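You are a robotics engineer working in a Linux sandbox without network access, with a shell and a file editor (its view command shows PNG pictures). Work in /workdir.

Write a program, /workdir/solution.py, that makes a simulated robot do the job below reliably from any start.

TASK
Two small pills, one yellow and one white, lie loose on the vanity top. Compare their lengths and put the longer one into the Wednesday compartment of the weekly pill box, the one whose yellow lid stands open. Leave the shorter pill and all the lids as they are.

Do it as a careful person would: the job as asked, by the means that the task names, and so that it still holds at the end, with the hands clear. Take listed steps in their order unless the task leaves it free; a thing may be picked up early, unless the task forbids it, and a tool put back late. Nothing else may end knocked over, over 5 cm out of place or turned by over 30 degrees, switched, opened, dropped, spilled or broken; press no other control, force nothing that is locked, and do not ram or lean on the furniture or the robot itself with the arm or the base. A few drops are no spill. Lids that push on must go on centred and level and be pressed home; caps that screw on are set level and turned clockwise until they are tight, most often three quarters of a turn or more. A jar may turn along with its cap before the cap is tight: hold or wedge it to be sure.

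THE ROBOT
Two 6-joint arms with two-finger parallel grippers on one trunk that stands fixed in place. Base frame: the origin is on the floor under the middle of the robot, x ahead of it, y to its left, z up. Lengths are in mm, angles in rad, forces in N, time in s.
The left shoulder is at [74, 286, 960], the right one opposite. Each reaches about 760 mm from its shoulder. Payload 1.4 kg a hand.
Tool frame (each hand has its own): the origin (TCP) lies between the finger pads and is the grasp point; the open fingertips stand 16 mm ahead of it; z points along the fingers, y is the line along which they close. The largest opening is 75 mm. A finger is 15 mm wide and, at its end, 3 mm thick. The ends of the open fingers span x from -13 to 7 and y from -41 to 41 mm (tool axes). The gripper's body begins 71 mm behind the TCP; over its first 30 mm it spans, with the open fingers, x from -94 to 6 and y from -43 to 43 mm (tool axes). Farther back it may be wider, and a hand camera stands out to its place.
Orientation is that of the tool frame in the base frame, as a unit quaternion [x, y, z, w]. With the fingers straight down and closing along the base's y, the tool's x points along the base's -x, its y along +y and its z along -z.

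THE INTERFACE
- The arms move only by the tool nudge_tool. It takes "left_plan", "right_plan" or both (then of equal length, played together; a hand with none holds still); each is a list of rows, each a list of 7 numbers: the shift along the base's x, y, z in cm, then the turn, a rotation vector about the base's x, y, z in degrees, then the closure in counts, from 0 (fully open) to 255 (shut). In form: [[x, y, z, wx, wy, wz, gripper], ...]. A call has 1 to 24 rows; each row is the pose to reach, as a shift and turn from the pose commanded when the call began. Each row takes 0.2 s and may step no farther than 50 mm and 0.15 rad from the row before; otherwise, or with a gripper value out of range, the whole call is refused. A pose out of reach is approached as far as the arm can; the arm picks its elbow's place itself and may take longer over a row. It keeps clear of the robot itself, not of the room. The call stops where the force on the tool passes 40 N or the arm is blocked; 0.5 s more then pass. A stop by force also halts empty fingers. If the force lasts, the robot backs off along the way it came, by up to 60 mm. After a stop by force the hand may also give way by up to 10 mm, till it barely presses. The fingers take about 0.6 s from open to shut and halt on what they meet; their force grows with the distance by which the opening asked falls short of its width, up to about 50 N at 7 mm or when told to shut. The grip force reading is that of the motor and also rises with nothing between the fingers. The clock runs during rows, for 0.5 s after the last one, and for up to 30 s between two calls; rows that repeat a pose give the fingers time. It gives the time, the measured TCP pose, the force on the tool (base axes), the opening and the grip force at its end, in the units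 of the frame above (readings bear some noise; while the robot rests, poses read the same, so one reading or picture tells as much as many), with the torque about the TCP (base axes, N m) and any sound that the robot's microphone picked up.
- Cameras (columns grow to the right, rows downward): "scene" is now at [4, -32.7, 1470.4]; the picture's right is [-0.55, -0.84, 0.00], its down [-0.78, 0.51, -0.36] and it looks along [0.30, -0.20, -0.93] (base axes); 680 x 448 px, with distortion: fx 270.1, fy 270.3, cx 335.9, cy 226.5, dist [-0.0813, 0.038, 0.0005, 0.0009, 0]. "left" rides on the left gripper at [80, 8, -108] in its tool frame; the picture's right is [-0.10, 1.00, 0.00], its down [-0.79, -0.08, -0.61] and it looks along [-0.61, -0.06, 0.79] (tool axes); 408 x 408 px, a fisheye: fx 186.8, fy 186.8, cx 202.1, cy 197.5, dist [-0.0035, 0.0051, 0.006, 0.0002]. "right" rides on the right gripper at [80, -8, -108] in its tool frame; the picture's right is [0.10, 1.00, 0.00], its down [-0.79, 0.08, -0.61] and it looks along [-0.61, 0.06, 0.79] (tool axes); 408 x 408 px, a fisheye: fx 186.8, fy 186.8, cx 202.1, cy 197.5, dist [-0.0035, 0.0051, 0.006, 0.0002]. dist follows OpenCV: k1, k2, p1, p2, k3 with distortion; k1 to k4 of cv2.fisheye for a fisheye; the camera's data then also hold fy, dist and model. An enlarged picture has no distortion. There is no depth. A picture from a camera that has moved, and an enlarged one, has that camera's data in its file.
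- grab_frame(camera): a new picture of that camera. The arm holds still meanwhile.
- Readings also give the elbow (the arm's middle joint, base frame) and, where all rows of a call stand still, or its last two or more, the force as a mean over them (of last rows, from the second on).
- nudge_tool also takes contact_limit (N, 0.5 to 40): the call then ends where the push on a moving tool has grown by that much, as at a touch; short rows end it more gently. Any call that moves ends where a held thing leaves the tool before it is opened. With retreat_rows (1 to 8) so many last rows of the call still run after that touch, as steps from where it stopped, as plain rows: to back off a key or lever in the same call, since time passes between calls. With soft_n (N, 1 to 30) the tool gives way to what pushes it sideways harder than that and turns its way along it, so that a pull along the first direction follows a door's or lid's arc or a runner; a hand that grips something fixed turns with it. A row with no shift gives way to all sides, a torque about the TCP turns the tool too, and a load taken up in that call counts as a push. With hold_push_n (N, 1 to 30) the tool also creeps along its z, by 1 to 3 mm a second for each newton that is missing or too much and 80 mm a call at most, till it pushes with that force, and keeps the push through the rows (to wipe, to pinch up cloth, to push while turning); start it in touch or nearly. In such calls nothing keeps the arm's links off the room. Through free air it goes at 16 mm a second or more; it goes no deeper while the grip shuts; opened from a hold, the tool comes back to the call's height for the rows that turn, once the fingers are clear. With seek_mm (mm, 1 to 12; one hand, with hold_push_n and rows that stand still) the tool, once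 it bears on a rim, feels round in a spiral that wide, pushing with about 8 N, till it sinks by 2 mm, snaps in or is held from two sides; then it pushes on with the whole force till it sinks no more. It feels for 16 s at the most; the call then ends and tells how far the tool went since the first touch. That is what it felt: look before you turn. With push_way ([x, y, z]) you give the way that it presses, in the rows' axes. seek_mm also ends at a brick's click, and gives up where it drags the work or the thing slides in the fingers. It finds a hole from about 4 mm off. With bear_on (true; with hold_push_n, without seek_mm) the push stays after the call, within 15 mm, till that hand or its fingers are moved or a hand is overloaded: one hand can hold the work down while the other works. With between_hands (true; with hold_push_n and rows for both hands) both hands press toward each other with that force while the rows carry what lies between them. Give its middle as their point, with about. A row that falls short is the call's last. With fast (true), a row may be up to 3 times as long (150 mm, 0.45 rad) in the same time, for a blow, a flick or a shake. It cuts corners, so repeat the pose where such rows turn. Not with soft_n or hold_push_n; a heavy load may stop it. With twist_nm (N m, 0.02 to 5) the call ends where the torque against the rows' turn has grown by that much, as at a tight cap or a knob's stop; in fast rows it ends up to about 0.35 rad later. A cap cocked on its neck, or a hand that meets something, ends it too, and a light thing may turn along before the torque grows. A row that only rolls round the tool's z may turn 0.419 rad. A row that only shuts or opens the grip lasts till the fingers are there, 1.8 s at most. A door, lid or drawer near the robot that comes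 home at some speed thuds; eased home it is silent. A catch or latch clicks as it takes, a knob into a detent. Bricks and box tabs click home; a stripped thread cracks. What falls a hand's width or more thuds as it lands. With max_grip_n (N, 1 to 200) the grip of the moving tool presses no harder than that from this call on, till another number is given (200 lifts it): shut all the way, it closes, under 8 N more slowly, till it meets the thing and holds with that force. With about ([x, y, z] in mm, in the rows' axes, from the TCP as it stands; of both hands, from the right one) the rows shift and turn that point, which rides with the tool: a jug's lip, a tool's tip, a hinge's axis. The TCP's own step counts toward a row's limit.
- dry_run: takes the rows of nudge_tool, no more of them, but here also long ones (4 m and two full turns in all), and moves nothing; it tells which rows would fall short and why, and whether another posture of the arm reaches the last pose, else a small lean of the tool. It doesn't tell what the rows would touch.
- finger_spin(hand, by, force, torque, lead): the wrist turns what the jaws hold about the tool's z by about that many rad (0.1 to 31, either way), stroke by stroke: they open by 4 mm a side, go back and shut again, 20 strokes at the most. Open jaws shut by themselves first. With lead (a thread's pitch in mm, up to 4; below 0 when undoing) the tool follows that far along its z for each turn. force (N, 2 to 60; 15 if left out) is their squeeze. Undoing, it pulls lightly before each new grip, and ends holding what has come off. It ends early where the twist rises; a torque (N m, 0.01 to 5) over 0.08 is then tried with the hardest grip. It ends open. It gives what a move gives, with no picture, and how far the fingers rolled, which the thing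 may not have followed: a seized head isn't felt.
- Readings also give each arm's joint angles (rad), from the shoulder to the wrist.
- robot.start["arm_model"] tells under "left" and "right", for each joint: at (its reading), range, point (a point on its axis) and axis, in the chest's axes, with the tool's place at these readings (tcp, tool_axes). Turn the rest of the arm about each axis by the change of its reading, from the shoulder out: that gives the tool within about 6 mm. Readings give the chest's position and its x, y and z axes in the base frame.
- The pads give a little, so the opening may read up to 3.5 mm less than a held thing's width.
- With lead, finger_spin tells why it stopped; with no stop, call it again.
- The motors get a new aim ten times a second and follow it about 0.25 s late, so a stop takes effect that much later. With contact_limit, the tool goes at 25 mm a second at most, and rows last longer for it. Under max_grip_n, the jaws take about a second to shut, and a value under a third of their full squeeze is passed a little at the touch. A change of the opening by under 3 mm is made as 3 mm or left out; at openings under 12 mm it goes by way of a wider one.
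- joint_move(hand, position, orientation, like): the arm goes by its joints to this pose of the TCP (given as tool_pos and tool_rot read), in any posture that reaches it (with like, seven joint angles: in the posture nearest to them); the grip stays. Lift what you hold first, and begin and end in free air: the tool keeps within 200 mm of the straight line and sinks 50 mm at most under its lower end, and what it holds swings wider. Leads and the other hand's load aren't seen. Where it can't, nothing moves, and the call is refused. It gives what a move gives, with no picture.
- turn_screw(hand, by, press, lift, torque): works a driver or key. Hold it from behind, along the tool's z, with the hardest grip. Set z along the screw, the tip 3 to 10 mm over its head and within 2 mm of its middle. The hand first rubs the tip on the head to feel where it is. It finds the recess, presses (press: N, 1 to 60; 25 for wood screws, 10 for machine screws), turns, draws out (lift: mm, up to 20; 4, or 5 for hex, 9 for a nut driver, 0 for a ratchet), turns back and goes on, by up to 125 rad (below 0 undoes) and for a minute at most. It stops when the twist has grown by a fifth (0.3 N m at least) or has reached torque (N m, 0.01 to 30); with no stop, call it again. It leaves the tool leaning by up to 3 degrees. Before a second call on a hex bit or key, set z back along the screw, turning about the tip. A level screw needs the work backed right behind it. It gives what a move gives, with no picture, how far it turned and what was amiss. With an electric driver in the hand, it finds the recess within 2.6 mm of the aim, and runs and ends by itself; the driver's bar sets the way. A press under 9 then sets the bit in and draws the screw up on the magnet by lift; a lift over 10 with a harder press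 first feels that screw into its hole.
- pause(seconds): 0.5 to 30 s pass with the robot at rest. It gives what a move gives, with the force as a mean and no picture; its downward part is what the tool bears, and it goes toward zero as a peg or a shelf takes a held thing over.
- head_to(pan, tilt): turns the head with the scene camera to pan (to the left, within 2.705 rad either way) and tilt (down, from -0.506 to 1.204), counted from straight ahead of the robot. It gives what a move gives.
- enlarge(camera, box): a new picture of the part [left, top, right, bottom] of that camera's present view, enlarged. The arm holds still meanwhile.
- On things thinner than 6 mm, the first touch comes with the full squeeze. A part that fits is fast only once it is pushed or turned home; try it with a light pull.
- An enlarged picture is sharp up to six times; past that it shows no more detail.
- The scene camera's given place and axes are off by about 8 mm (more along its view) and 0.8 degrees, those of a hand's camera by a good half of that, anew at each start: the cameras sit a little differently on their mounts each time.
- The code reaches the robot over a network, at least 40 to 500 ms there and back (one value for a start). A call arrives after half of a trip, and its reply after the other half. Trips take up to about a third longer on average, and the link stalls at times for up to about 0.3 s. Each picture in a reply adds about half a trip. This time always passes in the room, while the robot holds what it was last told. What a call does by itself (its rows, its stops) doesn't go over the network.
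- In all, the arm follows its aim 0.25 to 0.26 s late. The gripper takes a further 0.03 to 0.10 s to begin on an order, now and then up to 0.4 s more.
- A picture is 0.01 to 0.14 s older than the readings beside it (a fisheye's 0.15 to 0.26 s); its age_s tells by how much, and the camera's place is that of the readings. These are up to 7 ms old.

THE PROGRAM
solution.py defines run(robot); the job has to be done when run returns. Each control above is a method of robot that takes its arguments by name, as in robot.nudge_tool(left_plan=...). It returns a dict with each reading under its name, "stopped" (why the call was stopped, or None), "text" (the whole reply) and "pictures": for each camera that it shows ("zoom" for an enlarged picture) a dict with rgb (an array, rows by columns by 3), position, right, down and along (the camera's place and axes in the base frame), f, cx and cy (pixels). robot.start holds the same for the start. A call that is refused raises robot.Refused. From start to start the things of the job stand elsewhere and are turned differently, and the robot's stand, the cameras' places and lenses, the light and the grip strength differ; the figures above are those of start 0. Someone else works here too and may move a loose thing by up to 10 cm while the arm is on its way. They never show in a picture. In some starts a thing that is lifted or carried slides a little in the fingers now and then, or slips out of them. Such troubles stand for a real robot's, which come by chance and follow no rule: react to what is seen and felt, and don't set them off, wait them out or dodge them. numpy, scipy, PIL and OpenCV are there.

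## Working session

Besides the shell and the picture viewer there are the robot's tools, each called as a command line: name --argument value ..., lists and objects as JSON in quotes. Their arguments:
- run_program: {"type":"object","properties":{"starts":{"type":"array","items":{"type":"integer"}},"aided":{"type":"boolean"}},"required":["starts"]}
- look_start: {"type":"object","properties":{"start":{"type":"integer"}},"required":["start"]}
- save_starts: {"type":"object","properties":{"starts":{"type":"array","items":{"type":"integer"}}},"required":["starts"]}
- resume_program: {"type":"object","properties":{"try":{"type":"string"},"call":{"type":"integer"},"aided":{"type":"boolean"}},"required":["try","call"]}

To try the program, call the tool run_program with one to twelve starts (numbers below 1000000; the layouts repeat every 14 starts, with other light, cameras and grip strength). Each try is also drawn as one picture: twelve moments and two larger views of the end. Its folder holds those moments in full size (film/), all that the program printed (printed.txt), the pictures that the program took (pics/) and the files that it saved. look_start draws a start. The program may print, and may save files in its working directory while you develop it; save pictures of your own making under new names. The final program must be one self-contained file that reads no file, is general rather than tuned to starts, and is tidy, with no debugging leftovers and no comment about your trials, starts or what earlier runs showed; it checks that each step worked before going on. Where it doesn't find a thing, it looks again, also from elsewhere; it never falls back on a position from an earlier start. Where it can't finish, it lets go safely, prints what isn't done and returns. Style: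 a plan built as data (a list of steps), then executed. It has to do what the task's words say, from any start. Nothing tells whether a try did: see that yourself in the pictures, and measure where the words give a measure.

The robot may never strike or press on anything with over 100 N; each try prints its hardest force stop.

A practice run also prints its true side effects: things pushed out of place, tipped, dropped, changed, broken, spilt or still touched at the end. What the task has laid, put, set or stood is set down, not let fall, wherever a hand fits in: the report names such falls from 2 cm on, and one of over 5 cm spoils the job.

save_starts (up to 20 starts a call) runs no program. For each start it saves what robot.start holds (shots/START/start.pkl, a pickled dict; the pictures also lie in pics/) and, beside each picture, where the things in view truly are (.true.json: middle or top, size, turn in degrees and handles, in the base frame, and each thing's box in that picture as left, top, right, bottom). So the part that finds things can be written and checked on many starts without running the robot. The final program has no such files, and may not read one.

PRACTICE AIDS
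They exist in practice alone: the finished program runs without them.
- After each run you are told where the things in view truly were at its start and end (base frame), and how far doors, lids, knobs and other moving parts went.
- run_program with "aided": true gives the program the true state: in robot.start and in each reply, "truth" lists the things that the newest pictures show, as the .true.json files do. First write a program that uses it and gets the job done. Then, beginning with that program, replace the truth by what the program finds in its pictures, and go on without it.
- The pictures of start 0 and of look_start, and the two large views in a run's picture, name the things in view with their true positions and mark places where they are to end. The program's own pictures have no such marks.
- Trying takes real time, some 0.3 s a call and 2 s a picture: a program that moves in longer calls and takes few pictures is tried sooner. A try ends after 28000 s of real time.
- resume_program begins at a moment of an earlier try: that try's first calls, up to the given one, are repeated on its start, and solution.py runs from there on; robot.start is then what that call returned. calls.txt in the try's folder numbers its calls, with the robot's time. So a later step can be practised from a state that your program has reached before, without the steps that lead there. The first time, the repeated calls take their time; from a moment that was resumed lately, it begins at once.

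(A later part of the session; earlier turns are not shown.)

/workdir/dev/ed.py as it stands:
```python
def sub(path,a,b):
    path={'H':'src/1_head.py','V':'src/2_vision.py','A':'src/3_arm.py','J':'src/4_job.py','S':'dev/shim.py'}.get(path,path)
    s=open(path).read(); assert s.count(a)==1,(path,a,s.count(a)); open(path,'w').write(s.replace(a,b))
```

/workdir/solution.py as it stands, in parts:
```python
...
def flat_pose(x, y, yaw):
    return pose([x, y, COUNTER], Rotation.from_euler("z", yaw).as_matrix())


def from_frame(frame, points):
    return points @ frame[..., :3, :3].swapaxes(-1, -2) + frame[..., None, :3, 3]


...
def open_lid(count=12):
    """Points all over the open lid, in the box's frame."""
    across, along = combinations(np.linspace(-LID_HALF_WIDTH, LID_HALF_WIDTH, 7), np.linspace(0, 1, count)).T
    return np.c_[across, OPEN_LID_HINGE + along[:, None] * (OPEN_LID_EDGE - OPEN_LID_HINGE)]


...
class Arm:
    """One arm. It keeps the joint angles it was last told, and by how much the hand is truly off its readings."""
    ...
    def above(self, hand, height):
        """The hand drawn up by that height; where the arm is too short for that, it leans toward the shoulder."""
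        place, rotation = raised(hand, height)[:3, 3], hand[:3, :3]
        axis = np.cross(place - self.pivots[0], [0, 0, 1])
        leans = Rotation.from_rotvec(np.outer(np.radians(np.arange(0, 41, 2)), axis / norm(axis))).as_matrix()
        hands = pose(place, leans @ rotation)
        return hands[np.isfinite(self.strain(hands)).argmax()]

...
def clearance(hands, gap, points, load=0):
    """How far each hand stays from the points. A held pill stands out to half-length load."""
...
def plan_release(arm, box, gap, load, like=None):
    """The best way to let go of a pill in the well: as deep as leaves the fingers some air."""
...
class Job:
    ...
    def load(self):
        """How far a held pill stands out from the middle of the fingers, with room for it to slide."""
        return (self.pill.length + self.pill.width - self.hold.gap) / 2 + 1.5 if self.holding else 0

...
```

run_program --starts '[310007,421113,532229,643331,754447,865553,976661,187779,298883,109991,220002,331114]'

```text
start 310007: the program ran to its end; ended at 230 s after 80 calls; force stops 0; side effects: none; picture: runs/029_start310007/film.png
truly, at the start (base frame, mm): Wednesday well top [490.0, -5.0, 802.0], turned 1.0 degrees; Monday lid middle [438.0, -7.0, 824.0], turned to -0.0 degrees (shut 0.0, open 125.0); Tuesday lid middle [464.0, -6.0, 824.0], turned to -0.0 degrees (shut 0.0, open 125.0); Wednesday lid middle [489.0, 28.0, 842.0], turned to 120.0 degrees (shut 0.0, open 125.0); Thursday lid middle [516.0, -5.0, 824.0], turned to -0.0 degrees (shut 0.0, open 125.0); pill box middle [516.0, -4.0, 811.0], turned 1.0 degrees; Friday lid middle [542.0, -4.0, 824.0], turned to -0.0 degrees (shut 0.0, open 125.0); Saturday lid middle [568.0, -4.0, 824.0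], turned to -0.0 degrees (shut 0.0, open 125.0); Sunday lid middle [594.0, -3.0, 824.0], turned to -0.0 degrees (shut 0.0, open 125.0); sponge middle [681.0, -42.0, 816.0]
truly, at the end (base frame, mm): fish oil capsule middle [490.0, -8.0, 807.0], turned -89.0 degrees; Wednesday well top [490.0, -5.0, 802.0], turned 1.0 degrees; vitamin tablet middle [463.0, -127.0, 802.0], turned -88.0 degrees
truly, parts that move: Monday lid turns from 0 (shut) to 125 (open) degrees: -0 at the start, -0 to -0 on the way, -0 at the end; Tuesday lid turns from 0 (shut) to 125 (open) degrees: -0 at the start, -0 to -0 on the way, -0 at the end; Wednesday lid turns from 0 (shut) to 125 (open) degrees: 120 at the start, 120 to 120 on the way, 120 at the end; Thursday lid turns from 0 (shut) to 125 (open) degrees: -0 at the start, -0 to -0 on the way, -0 at the end; Friday lid turns from 0 (shut) to 125 (open) degrees: -0 at the start, -0 to -0 on the way, -0 at the end; Saturday lid turns from 0 (shut) to 125 (open) degrees: -0 at the start, -0 to -0 on the way, -0 at the end; Sunday lid turns from 0 (shut) to 125 (open) degrees: -0 at the start, -0 to -0 on the way, -0 at the end; dental drawer slides from 0 (shut) to 380 (open) mm: 0 at the start, 0 to 0 on the way, 0 at the end
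the white pill is 8 mm long, the yellow pill is 16 mm long
done: the yellow pill is in the Wednesday well

start 421113: the program ran to its end; ended at 174 s after 61 calls; force stops 0; side effects: none; picture: runs/029_start421113/film.png
truly, at the start (base frame, mm): Wednesday well top [600.0, -31.0, 802.0], turned 115.0 degrees; Wednesday lid middle [570.0, -45.0, 842.0], turned to 120.0 degrees (shut 0.0, open 125.0); Sunday lid middle [557.0, 64.0, 824.0], turned to -0.0 degrees (shut 0.0, open 125.0); Saturday lid middle [568.0, 40.0, 824.0], turned to -0.0 degrees (shut 0.0, open 125.0); Friday lid middle [579.0, 16.0, 824.0], turned to -0.0 degrees (shut 0.0, open 125.0); Thursday lid middle [590.0, -7.0, 824.0], turned to -0.0 degrees (shut 0.0, open 125.0); pill box middle [589.0, -8.0, 811.0], turned 115.0 degrees; Tuesday lid middle [612.0, -54.0, 824.0], turned to -0.0 degrees (shut 0.0, open 125.0); Monday lid middle [623.0, -78.0, 824.0], turned to -0.0 degrees (shut 0.0, open 125.0)
truly, at the end (base frame, mm): fish oil capsule middle [594.0, -32.0, 807.0], turned -131.0 degrees; Wednesday well top [598.0, -31.0, 802.0], turned 114.0 degrees
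truly, parts that move: Wednesday lid turns from 0 (shut) to 125 (open) degrees: 120 at the start, 120 to 122.9 on the way, 122.9 at the end; Sunday lid turns from 0 (shut) to 125 (open) degrees: -0 at the start, -0 to -0 on the way, -0 at the end; Saturday lid turns from 0 (shut) to 125 (open) degrees: -0 at the start, -0 to -0 on the way, -0 at the end; Friday lid turns from 0 (shut) to 125 (open) degrees: -0 at the start, -0 to -0 on the way, -0 at the end; Thursday lid turns from 0 (shut) to 125 (open) degrees: -0 at the start, -0 to -0 on the way, -0 at the end; Tuesday lid turns from 0 (shut) to 125 (open) degrees: -0 at the start, -0 to -0 on the way, -0 at the end; Monday lid turns from 0 (shut) to 125 (open) degrees: -0 at the start, -0 to -0 on the way, -0 at the end; grooming drawer slides from 0 (shut) to 380 (open) mm: 0 at the start, 0 to 0 on the way, 0 at the end
the white pill is 8 mm long, the yellow pill is 16 mm long
done: the yellow pill is in the Wednesday well

start 532229: the program ran to its end; ended at 139 s after 58 calls; force stops 0; side effects: none; picture: runs/029_start532229/film.png
truly, at the start (base frame, mm): Wednesday well top [490.0, -5.0, 802.0], turned 1.0 degrees; Monday lid middle [438.0, -7.0, 824.0], turned to -0.0 degrees (shut 0.0, open 125.0); Tuesday lid middle [464.0, -6.0, 824.0], turned to -0.0 degrees (shut 0.0, open 125.0); Wednesday lid middle [489.0, 28.0, 842.0], turned to 120.0 degrees (shut 0.0, open 125.0); Thursday lid middle [516.0, -5.0, 824.0], turned to -0.0 degrees (shut 0.0, open 125.0); pill box middle [516.0, -4.0, 811.0], turned 1.0 degrees; Friday lid middle [542.0, -4.0, 824.0], turned to -0.0 degrees (shut 0.0, open 125.0); Saturday lid middle [568.0, -4.0, 824.0], turned to -0.0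 degrees (shut 0.0, open 125.0); Sunday lid middle [594.0, -3.0, 824.0], turned to -0.0 degrees (shut 0.0, open 125.0); sponge middle [681.0, -42.0, 816.0]
truly, at the end (base frame, mm): fish oil capsule middle [490.0, -6.0, 811.0], turned 92.0 degrees; Wednesday well top [490.0, -5.0, 802.0], turned 1.0 degrees; vitamin tablet middle [463.0, -127.0, 802.0], turned -88.0 degrees
truly, parts that move: Monday lid turns from 0 (shut) to 125 (open) degrees: -0 at the start, -0 to -0 on the way, -0 at the end; Tuesday lid turns from 0 (shut) to 125 (open) degrees: -0 at the start, -0 to -0 on the way, -0 at the end; Wednesday lid turns from 0 (shut) to 125 (open) degrees: 120 at the start, 120 to 120 on the way, 120 at the end; Thursday lid turns from 0 (shut) to 125 (open) degrees: -0 at the start, -0 to -0 on the way, -0 at the end; Friday lid turns from 0 (shut) to 125 (open) degrees: -0 at the start, -0 to -0 on the way, -0 at the end; Saturday lid turns from 0 (shut) to 125 (open) degrees: -0 at the start, -0 to -0 on the way, -0 at the end; Sunday lid turns from 0 (shut) to 125 (open) degrees: -0 at the start, -0 to -0 on the way, -0 at the end; dental drawer slides from 0 (shut) to 380 (open) mm: 0 at the start, 0 to 0 on the way, 0 at the end
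the white pill is 8 mm long, the yellow pill is 15 mm long
done: the yellow pill is in the Wednesday well

start 643331: the program ran to its end; ended at 142 s after 60 calls; force stops 0; side effects: none; picture: runs/029_start643331/film.png
truly, at the start (base frame, mm): Wednesday well top [536.0, -164.0, 802.0], turned -99.0 degrees; Sunday lid middle [520.0, -266.0, 824.0], turned to -0.0 degrees (shut 0.0, open 125.0); Saturday lid middle [523.0, -241.0, 824.0], turned to -0.0 degrees (shut 0.0, open 125.0); Friday lid middle [527.0, -215.0, 824.0], turned to -0.0 degrees (shut 0.0, open 125.0); Thursday lid middle [531.0, -189.0, 824.0], turned to -0.0 degrees (shut 0.0, open 125.0); pill box middle [532.0, -190.0, 811.0], turned -99.0 degrees; Tuesday lid middle [539.0, -138.0, 824.0], turned to -0.0 degrees (shut 0.0, open 125.0); Wednesday lid middle [568.0, -169.0, 842.0], turned to 120.0 degrees (shut 0.0, open 125.0); Monday lid middle [543.0, -112.0, 824.0], turned to -0.0 degrees (shut 0.0, open 125.0); nail brush middle [678.0, -304.0, 817.0], turned -85.0 degrees
truly, at the end (base frame, mm): fish oil capsule middle [536.0, -164.0, 807.0], turned -9.0 degrees; Wednesday well top [536.0, -164.0, 802.0], turned -99.0 degrees; Sunday lid middle [519.0, -267.0, 824.0], turned to -0.0 degrees (shut 0.0, open 125.0); Saturday lid middle [523.0, -241.0, 824.0], turned to -0.0 degrees (shut 0.0, open 125.0); Friday lid middle [527.0, -215.0, 824.0], turned to -0.0 degrees (shut 0.0, open 125.0); Thursday lid middle [531.0, -189.0, 824.0], turned to -0.0 degrees (shut 0.0, open 125.0); pill box middle [532.0, -190.0, 811.0], turned -99.0 degrees; vitamin tablet middle [466.0, -123.0, 802.0], turned -93.0 degrees; Wednesday lid middle [568.0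, -169.0, 842.0], turned to 120.0 degrees (shut 0.0, open 125.0); Tuesday lid middle [539.0, -138.0, 824.0], turned to -0.0 degrees (shut 0.0, open 125.0)
truly, parts that move: Sunday lid turns from 0 (shut) to 125 (open) degrees: -0 at the start, -0 to -0 on the way, -0 at the end; Saturday lid turns from 0 (shut) to 125 (open) degrees: -0 at the start, -0 to -0 on the way, -0 at the end; Friday lid turns from 0 (shut) to 125 (open) degrees: -0 at the start, -0 to -0 on the way, -0 at the end; Thursday lid turns from 0 (shut) to 125 (open) degrees: -0 at the start, -0 to -0 on the way, -0 at the end; Tuesday lid turns from 0 (shut) to 125 (open) degrees: -0 at the start, -0 to -0 on the way, -0 at the end; Wednesday lid turns from 0 (shut) to 125 (open) degrees: 120 at the start, 120 to 120 on the way, 120 at the end; Monday lid turns from 0 (shut) to 125 (open) degrees: -0 at the start, -0 to -0 on the way, -0 at the end; dental drawer slides from 0 (shut) to 380 (open) mm: 0 at the start, 0 to 0 on the way, 0 at the end
the white pill is 8 mm long, the yellow pill is 15 mm long
done: the yellow pill is in the Wednesday well

start 754447: the program ran to its end; ended at 149 s after 58 calls; force stops 0; side effects: none; picture: runs/029_start754447/film.png
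truly, at the start (base frame, mm): Wednesday well top [438.0, -4.0, 802.0], turned 33.0 degrees; Wednesday lid middle [420.0, 24.0, 842.0], turned to 120.0 degrees (shut 0.0, open 125.0); Monday lid middle [395.0, -33.0, 824.0], turned to -0.0 degrees (shut 0.0, open 125.0); Tuesday lid middle [417.0, -19.0, 824.0], turned to -0.0 degrees (shut 0.0, open 125.0); Thursday lid middle [460.0, 10.0, 824.0], turned to -0.0 degrees (shut 0.0, open 125.0); pill box middle [460.0, 10.0, 811.0], turned 33.0 degrees; Friday lid middle [482.0, 24.0, 824.0], turned to -0.0 degrees (shut 0.0, open 125.0); Saturday lid middle [504.0, 38.0, 824.0], turned to -0.0 degrees (shut 0.0, open 125.0); Sunday lid middle [526.0, 52.0, 824.0], turned to -0.0 degrees (shut 0.0, open 125.0); sponge middle [670.0, 13.0, 816.0]
truly, at the end (base frame, mm): fish oil capsule middle [437.0, 2.0, 807.0], turned 124.0 degrees; Wednesday well top [439.0, -3.0, 802.0], turned 33.0 degrees; vitamin tablet middle [455.0, -81.0, 802.0], turned -86.0 degrees; Monday lid middle [396.0, -32.0, 824.0], turned to -0.0 degrees (shut 0.0, open 125.0)
truly, parts that move: Wednesday lid turns from 0 (shut) to 125 (open) degrees: 120 at the start, 120 to 120 on the way, 120 at the end; Monday lid turns from 0 (shut) to 125 (open) degrees: -0 at the start, -0 to -0 on the way, -0 at the end; Tuesday lid turns from 0 (shut) to 125 (open) degrees: -0 at the start, -0 to -0 on the way, -0 at the end; Thursday lid turns from 0 (shut) to 125 (open) degrees: -0 at the start, -0 to -0 on the way, -0 at the end; Friday lid turns from 0 (shut) to 125 (open) degrees: -0 at the start, -0 to -0 on the way, -0 at the end; Saturday lid turns from 0 (shut) to 125 (open) degrees: -0 at the start, -0 to -0 on the way, -0 at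 the end; Sunday lid turns from 0 (shut) to 125 (open) degrees: -0 at the start, -0 to -0 on the way, 0 at the end; dental drawer slides from 0 (shut) to 380 (open) mm: 0 at the start, 0 to 0 on the way, 0 at the end
the white pill is 8 mm long, the yellow pill is 15 mm long
done: the yellow pill is in the Wednesday well

start 865553: the program ran to its end; ended at 162 s after 68 calls; force stops 0; side effects: none; picture: runs/029_start865553/film.png
truly, at the start (base frame, mm): Wednesday well top [536.0, -164.0, 802.0], turned -99.0 degrees; Saturday lid middle [523.0, -241.0, 824.0], turned to -0.0 degrees (shut 0.0, open 125.0); Friday lid middle [527.0, -215.0, 824.0], turned to -0.0 degrees (shut 0.0, open 125.0); Sunday lid middle [520.0, -266.0, 824.0], turned to -0.0 degrees (shut 0.0, open 125.0); Thursday lid middle [531.0, -189.0, 824.0], turned to -0.0 degrees (shut 0.0, open 125.0); Tuesday lid middle [539.0, -138.0, 824.0], turned to -0.0 degrees (shut 0.0, open 125.0); pill box middle [532.0, -190.0, 811.0], turned -99.0 degrees; Monday lid middle [543.0, -112.0, 824.0], turned to -0.0 degrees (shut 0.0, open 125.0); Wednesday lid middle [568.0, -169.0, 842.0], turned to 120.0 degrees (shut 0.0, open 125.0)
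truly, at the end (base frame, mm): fish oil capsule middle [535.0, -163.0, 807.0], turned -7.0 degrees; Wednesday well top [536.0, -163.0, 802.0], turned -99.0 degrees; Sunday lid middle [519.0, -266.0, 824.0], turned to -0.0 degrees (shut 0.0, open 125.0); Saturday lid middle [523.0, -240.0, 824.0], turned to -0.0 degrees (shut 0.0, open 125.0); Friday lid middle [527.0, -215.0, 824.0], turned to -0.0 degrees (shut 0.0, open 125.0); Thursday lid middle [531.0, -189.0, 824.0], turned to -0.0 degrees (shut 0.0, open 125.0); vitamin tablet middle [466.0, -123.0, 802.0], turned -93.0 degrees; pill box middle [532.0, -189.0, 811.0], turned -99.0 degrees
truly, parts that move: Saturday lid turns from 0 (shut) to 125 (open) degrees: -0 at the start, -0 to -0 on the way, -0 at the end; Friday lid turns from 0 (shut) to 125 (open) degrees: -0 at the start, -0 to -0 on the way, -0 at the end; Sunday lid turns from 0 (shut) to 125 (open) degrees: -0 at the start, -0 to -0 on the way, -0 at the end; Thursday lid turns from 0 (shut) to 125 (open) degrees: -0 at the start, -0 to -0 on the way, -0 at the end; Tuesday lid turns from 0 (shut) to 125 (open) degrees: -0 at the start, -0 to -0 on the way, -0 at the end; Monday lid turns from 0 (shut) to 125 (open) degrees: -0 at the start, -0 to -0 on the way, -0 at the end; Wednesday lid turns from 0 (shut) to 125 (open) degrees: 120 at the start, 120 to 120 on the way, 120 at the end; dental drawer slides from 0 (shut) to 380 (open) mm: 0 at the start, 0 to 0 on the way, 0 at the end
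the white pill is 8 mm long, the yellow pill is 15 mm long
done: the yellow pill is in the Wednesday well

start 976661: the program ran to its end; ended at 232 s after 94 calls; force stops 0; side effects: none; picture: runs/029_start976661/film.png
truly, at the start (base frame, mm): Wednesday well top [600.0, -31.0, 802.0], turned 115.0 degrees; Wednesday lid middle [570.0, -45.0, 842.0], turned to 120.0 degrees (shut 0.0, open 125.0); Sunday lid middle [557.0, 64.0, 824.0], turned to -0.0 degrees (shut 0.0, open 125.0); Saturday lid middle [568.0, 40.0, 824.0], turned to -0.0 degrees (shut 0.0, open 125.0); Friday lid middle [579.0, 17.0, 824.0], turned to -0.0 degrees (shut 0.0, open 125.0); Thursday lid middle [590.0, -7.0, 824.0], turned to -0.0 degrees (shut 0.0, open 125.0); pill box middle [589.0, -7.0, 811.0], turned 115.0 degrees; Tuesday lid middle [612.0, -54.0, 824.0], turned to -0.0 degrees (shut 0.0, open 125.0); Monday lid middle [623.0, -78.0, 824.0], turned to -0.0 degrees (shut 0.0, open 125.0)
truly, at the end (base frame, mm): fish oil capsule middle [599.0, -38.0, 807.0], turned -61.0 degrees; Wednesday well top [597.0, -34.0, 802.0], turned 115.0 degrees
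truly, parts that move: Wednesday lid turns from 0 (shut) to 125 (open) degrees: 120 at the start, 120 to 120.7 on the way, 120.7 at the end; Sunday lid turns from 0 (shut) to 125 (open) degrees: -0 at the start, -0 to -0 on the way, -0 at the end; Saturday lid turns from 0 (shut) to 125 (open) degrees: -0 at the start, -0 to -0 on the way, -0 at the end; Friday lid turns from 0 (shut) to 125 (open) degrees: -0 at the start, -0 to -0 on the way, -0 at the end; Thursday lid turns from 0 (shut) to 125 (open) degrees: -0 at the start, -0 to -0 on the way, -0 at the end; Tuesday lid turns from 0 (shut) to 125 (open) degrees: -0 at the start, -0 to -0 on the way, -0 at the end; Monday lid turns from 0 (shut) to 125 (open) degrees: -0 at the start, -0 to -0 on the way, -0 at the end; grooming drawer slides from 0 (shut) to 380 (open) mm: 0 at the start, 0 to 0 on the way, 0 at the end
the white pill is 8 mm long, the yellow pill is 16 mm long
could not see that it is there: the pill is not to be seen in the well
done: the yellow pill is in the Wednesday well

start 187779: the program ran to its end; ended at 158 s after 64 calls; force stops 0; side effects: none; picture: runs/029_start187779/film.png
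truly, at the start (base frame, mm): Wednesday well top [498.0, -131.0, 802.0], turned 105.0 degrees; Wednesday lid middle [466.0, -139.0, 842.0], turned to 120.0 degrees (shut 0.0, open 125.0); Monday lid middle [512.0, -181.0, 824.0], turned to -0.0 degrees (shut 0.0, open 125.0); Tuesday lid middle [505.0, -156.0, 824.0], turned to -0.0 degrees (shut 0.0, open 125.0); Thursday lid middle [492.0, -106.0, 824.0], turned to -0.0 degrees (shut 0.0, open 125.0); pill box middle [491.0, -106.0, 811.0], turned 105.0 degrees; Friday lid middle [485.0, -81.0, 824.0], turned to -0.0 degrees (shut 0.0, open 125.0); Saturday lid middle [479.0, -55.0, 824.0], turned to -0.0 degrees (shut 0.0, open 125.0); Sunday lid middle [472.0, -30.0, 824.0], turned to -0.0 degrees (shut 0.0, open 125.0); nail brush middle [610.0, -345.0, 817.0], turned -88.0 degrees; toothbrush middle [668.0, -265.0, 808.0], turned -1.0 degrees; toothbrush middle [673.0, -226.0, 808.0], turned -14.0 degrees; sponge middle [636.0, -96.0, 816.0]; dental drawer middle [499.0, -423.0, 650.0], slid to 0.0 (shut 0.0, open 380.0)
truly, at the end (base frame, mm): fish oil capsule middle [493.0, -132.0, 807.0], turned 20.0 degrees; Wednesday well top [498.0, -131.0, 802.0], turned 105.0 degrees; vitamin tablet middle [409.0, -153.0, 802.0], turned -96.0 degrees; Wednesday lid middle [466.0, -140.0, 842.0], turned to 120.0 degrees (shut 0.0, open 125.0); Monday lid middle [512.0, -181.0, 824.0], turned to -0.0 degrees (shut 0.0, open 125.0); Tuesday lid middle [505.0, -156.0, 824.0], turned to -0.0 degrees (shut 0.0, open 125.0); nail brush middle [610.0, -345.0, 817.0], turned -88.0 degrees; dental drawer middle [499.0, -423.0, 650.0], slid to 0.0 (shut 0.0, open 380.0); Thursday lid middle [492.0, -106.0, 824.0],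 turned to -0.0 degrees (shut 0.0, open 125.0)
truly, parts that move: Wednesday lid turns from 0 (shut) to 125 (open) degrees: 120 at the start, 120 to 120 on the way, 120 at the end; Monday lid turns from 0 (shut) to 125 (open) degrees: -0 at the start, -0 to -0 on the way, -0 at the end; Tuesday lid turns from 0 (shut) to 125 (open) degrees: -0 at the start, -0 to -0 on the way, -0 at the end; Thursday lid turns from 0 (shut) to 125 (open) degrees: -0 at the start, -0 to -0 on the way, -0 at the end; Friday lid turns from 0 (shut) to 125 (open) degrees: -0 at the start, -0 to -0 on the way, 0 at the end; Saturday lid turns from 0 (shut) to 125 (open) degrees: -0 at the start, -0 to -0 on the way, 0 at the end; Sunday lid turns from 0 (shut) to 125 (open) degrees: -0 at the start, -0 to -0 on the way, 0 at the end; dental drawer slides from 0 (shut) to 380 (open) mm: 0 at the start, 0 to 0 on the way, 0 at the end
the white pill is 8 mm long, the yellow pill is 15 mm long
done: the yellow pill is in the Wednesday well

start 298883: the program ran to its end; ended at 140 s after 58 calls; force stops 0; side effects: none; picture: runs/029_start298883/film.png
truly, at the start (base frame, mm): Wednesday well top [498.0, -131.0, 802.0], turned 105.0 degrees; Wednesday lid middle [466.0, -139.0, 842.0], turned to 120.0 degrees (shut 0.0, open 125.0); Monday lid middle [512.0, -181.0, 824.0], turned to -0.0 degrees (shut 0.0, open 125.0); Tuesday lid middle [505.0, -156.0, 824.0], turned to -0.0 degrees (shut 0.0, open 125.0); Thursday lid middle [492.0, -106.0, 824.0], turned to -0.0 degrees (shut 0.0, open 125.0); pill box middle [491.0, -106.0, 811.0], turned 105.0 degrees; Friday lid middle [485.0, -81.0, 824.0], turned to -0.0 degrees (shut 0.0, open 125.0); Saturday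 lid middle [479.0, -55.0, 824.0], turned to -0.0 degrees (shut 0.0, open 125.0); Sunday lid middle [472.0, -30.0, 824.0], turned to -0.0 degrees (shut 0.0, open 125.0); nail brush middle [610.0, -345.0, 817.0], turned -88.0 degrees; toothbrush middle [668.0, -265.0, 808.0], turned -1.0 degrees; toothbrush middle [673.0, -226.0, 808.0], turned -14.0 degrees
truly, at the end (base frame, mm): fish oil capsule middle [497.0, -131.0, 807.0], turned 12.0 degrees; Wednesday well top [498.0, -131.0, 802.0], turned 105.0 degrees; vitamin tablet middle [409.0, -153.0, 802.0], turned -96.0 degrees; Wednesday lid middle [466.0, -139.0, 842.0], turned to 120.0 degrees (shut 0.0, open 125.0); Monday lid middle [512.0, -181.0, 824.0], turned to -0.0 degrees (shut 0.0, open 125.0); Tuesday lid middle [505.0, -156.0, 824.0], turned to -0.0 degrees (shut 0.0, open 125.0); nail brush middle [610.0, -345.0, 817.0], turned -88.0 degrees; dental drawer middle [499.0, -423.0, 650.0], slid to 0.0 (shut 0.0, open 380.0); Thursday lid middle [492.0, -106.0, 824.0], turned to -0.0 degrees (shut 0.0, open 125.0)
truly, parts that move: Wednesday lid turns from 0 (shut) to 125 (open) degrees: 120 at the start, 120 to 120 on the way, 120 at the end; Monday lid turns from 0 (shut) to 125 (open) degrees: -0 at the start, -0 to -0 on the way, -0 at the end; Tuesday lid turns from 0 (shut) to 125 (open) degrees: -0 at the start, -0 to -0 on the way, -0 at the end; Thursday lid turns from 0 (shut) to 125 (open) degrees: -0 at the start, -0 to -0 on the way, -0 at the end; Friday lid turns from 0 (shut) to 125 (open) degrees: -0 at the start, -0 to -0 on the way, -0 at the end; Saturday lid turns from 0 (shut) to 125 (open) degrees: -0 at the start, -0 to -0 on the way, -0 at the end; Sunday lid turns from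 0 (shut) to 125 (open) degrees: -0 at the start, -0 to -0 on the way, -0 at the end; dental drawer slides from 0 (shut) to 380 (open) mm: 0 at the start, 0 to 0 on the way, 0 at the end
the white pill is 8 mm long, the yellow pill is 16 mm long
done: the yellow pill is in the Wednesday well

start 109991: the program ran to its end; ended at 178 s after 69 calls; force stops 0; side effects: none; picture: runs/029_start109991/film.png
truly, at the start (base frame, mm): Wednesday well top [600.0, -31.0, 802.0], turned 115.0 degrees; Wednesday lid middle [570.0, -45.0, 842.0], turned to 120.0 degrees (shut 0.0, open 125.0); Sunday lid middle [557.0, 64.0, 824.0], turned to -0.0 degrees (shut 0.0, open 125.0); Saturday lid middle [568.0, 40.0, 824.0], turned to -0.0 degrees (shut 0.0, open 125.0); Friday lid middle [579.0, 16.0, 824.0], turned to -0.0 degrees (shut 0.0, open 125.0); Thursday lid middle [590.0, -7.0, 824.0], turned to -0.0 degrees (shut 0.0, open 125.0); pill box middle [589.0, -8.0, 811.0], turned 115.0 degrees
truly, at the end (base frame, mm): fish oil capsule middle [601.0, -33.0, 807.0], turned -47.0 degrees; Wednesday well top [598.0, -30.0, 802.0], turned 115.0 degrees
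truly, parts that move: Wednesday lid turns from 0 (shut) to 125 (open) degrees: 120 at the start, 120 to 120 on the way, 120 at the end; Sunday lid turns from 0 (shut) to 125 (open) degrees: -0 at the start, -0 to -0 on the way, -0 at the end; Saturday lid turns from 0 (shut) to 125 (open) degrees: -0 at the start, -0 to -0 on the way, -0 at the end; Friday lid turns from 0 (shut) to 125 (open) degrees: -0 at the start, -0 to -0 on the way, -0 at the end; Thursday lid turns from 0 (shut) to 125 (open) degrees: -0 at the start, -0 to -0 on the way, 0 at the end; grooming drawer slides from 0 (shut) to 380 (open) mm: 0 at the start, 0 to 0 on the way, 0 at the end; Tuesday lid turns from 0 (shut) to 125 (open) degrees: -0 at the start, -0 to -0 on the way, -0 at the end; Monday lid turns from 0 (shut) to 125 (open) degrees: -0 at the start, -0 to -0 on the way, -0 at the end
the white pill is 8 mm long, the yellow pill is 15 mm long
done: the yellow pill is in the Wednesday well

start 220002: the program ran to its end; ended at 164 s after 66 calls; force stops 0; side effects: none; picture: runs/029_start220002/film.png
truly, at the start (base frame, mm): Wednesday well top [473.0, -1.0, 802.0], turned 73.0 degrees; Wednesday lid middle [442.0, 8.0, 842.0], turned to 120.0 degrees (shut 0.0, open 125.0); Thursday lid middle [482.0, 23.0, 824.0], turned to -0.0 degrees (shut 0.0, open 125.0); Tuesday lid middle [467.0, -26.0, 824.0], turned to -0.0 degrees (shut 0.0, open 125.0); Friday lid middle [490.0, 48.0, 824.0], turned to -0.0 degrees (shut 0.0, open 125.0); Monday lid middle [459.0, -51.0, 824.0], turned to -0.0 degrees (shut 0.0, open 125.0); Saturday lid middle [497.0, 73.0, 824.0], turned to -0.0 degrees (shut 0.0, open 125.0); pill box middle [481.0, 23.0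, 811.0], turned 73.0 degrees; Sunday lid middle [505.0, 98.0, 824.0], turned to -0.0 degrees (shut 0.0, open 125.0); nail brush middle [623.0, -284.0, 817.0], turned -81.0 degrees; sponge middle [617.0, -34.0, 816.0]; grooming drawer middle [511.0, 113.0, 650.0], slid to 0.0 (shut 0.0, open 380.0); toothbrush middle [670.0, -158.0, 808.0], turned -7.0 degrees; toothbrush middle [671.0, -198.0, 808.0], turned 6.0 degrees
truly, at the end (base frame, mm): fish oil capsule middle [481.0, -4.0, 807.0], turned -19.0 degrees; Wednesday well top [473.0, -1.0, 802.0], turned 73.0 degrees; vitamin tablet middle [399.0, -120.0, 802.0], turned -89.0 degrees
truly, parts that move: Wednesday lid turns from 0 (shut) to 125 (open) degrees: 120 at the start, 120 to 120 on the way, 120 at the end; Thursday lid turns from 0 (shut) to 125 (open) degrees: -0 at the start, -0 to -0 on the way, -0 at the end; Tuesday lid turns from 0 (shut) to 125 (open) degrees: -0 at the start, -0 to -0 on the way, -0 at the end; Friday lid turns from 0 (shut) to 125 (open) degrees: -0 at the start, -0 to -0 on the way, -0 at the end; Monday lid turns from 0 (shut) to 125 (open) degrees: -0 at the start, -0 to -0 on the way, -0 at the end; Saturday lid turns from 0 (shut) to 125 (open) degrees: -0 at the start, -0 to -0 on the way, -0 at the end; Sunday lid turns from 0 (shut) to 125 (open) degrees: -0 at the start, -0 to -0 on the way, -0 at the end; grooming drawer slides from 0 (shut) to 380 (open) mm: 0 at the start, 0 to 0 on the way, 0 at the end
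the white pill is 8 mm long, the yellow pill is 15 mm long
done: the yellow pill is in the Wednesday well

start 331114: the program ran to its end; ended at 146 s after 61 calls; force stops 0; side effects: none; picture: runs/029_start331114/film.png
truly, at the start (base frame, mm): Wednesday well top [461.0, -40.0, 802.0], turned -46.0 degrees; Monday lid middle [424.0, -4.0, 824.0], turned to -0.0 degrees (shut 0.0, open 125.0); Tuesday lid middle [442.0, -22.0, 824.0], turned to -0.0 degrees (shut 0.0, open 125.0); Wednesday lid middle [485.0, -18.0, 842.0], turned to 120.0 degrees (shut 0.0, open 125.0); Thursday lid middle [479.0, -60.0, 824.0], turned to -0.0 degrees (shut 0.0, open 125.0); pill box middle [479.0, -59.0, 811.0], turned -46.0 degrees; Friday lid middle [497.0, -78.0, 824.0], turned to -0.0 degrees (shut 0.0, open 125.0); Saturday lid middle [515.0, -97.0, 824.0], turned to -0.0 degrees (shut 0.0, open 125.0); Sunday lid middle [533.0, -116.0, 824.0], turned to -0.0 degrees (shut 0.0, open 125.0); nail brush middle [672.0, -361.0, 817.0], turned -86.0 degrees; sponge middle [688.0, -111.0, 816.0]
truly, at the end (base frame, mm): fish oil capsule middle [461.0, -40.0, 807.0], turned 44.0 degrees; Wednesday well top [461.0, -40.0, 802.0], turned -46.0 degrees; vitamin tablet middle [464.0, -177.0, 802.0], turned -94.0 degrees; Sunday lid middle [533.0, -116.0, 824.0], turned to -0.0 degrees (shut 0.0, open 125.0); Saturday lid middle [515.0, -97.0, 824.0], turned to -0.0 degrees (shut 0.0, open 125.0); Friday lid middle [497.0, -78.0, 824.0], turned to -0.0 degrees (shut 0.0, open 125.0)
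truly, parts that move: Monday lid turns from 0 (shut) to 125 (open) degrees: -0 at the start, -0 to -0 on the way, -0 at the end; Tuesday lid turns from 0 (shut) to 125 (open) degrees: -0 at the start, -0 to -0 on the way, -0 at the end; Wednesday lid turns from 0 (shut) to 125 (open) degrees: 120 at the start, 120 to 120 on the way, 120 at the end; Thursday lid turns from 0 (shut) to 125 (open) degrees: -0 at the start, -0 to -0 on the way, -0 at the end; Friday lid turns from 0 (shut) to 125 (open) degrees: -0 at the start, -0 to -0 on the way, -0 at the end; Saturday lid turns from 0 (shut) to 125 (open) degrees: -0 at the start, -0 to -0 on the way, -0 at the end; Sunday lid turns from 0 (shut) to 125 (open) degrees: -0 at the start, -0 to -0 on the way, -0 at the end; dental drawer slides from 0 (shut) to 380 (open) mm: 0 at the start, 0 to 0 on the way, 0 at the end
the white pill is 8 mm long, the yellow pill is 15 mm long
done: the yellow pill is in the Wednesday well
```

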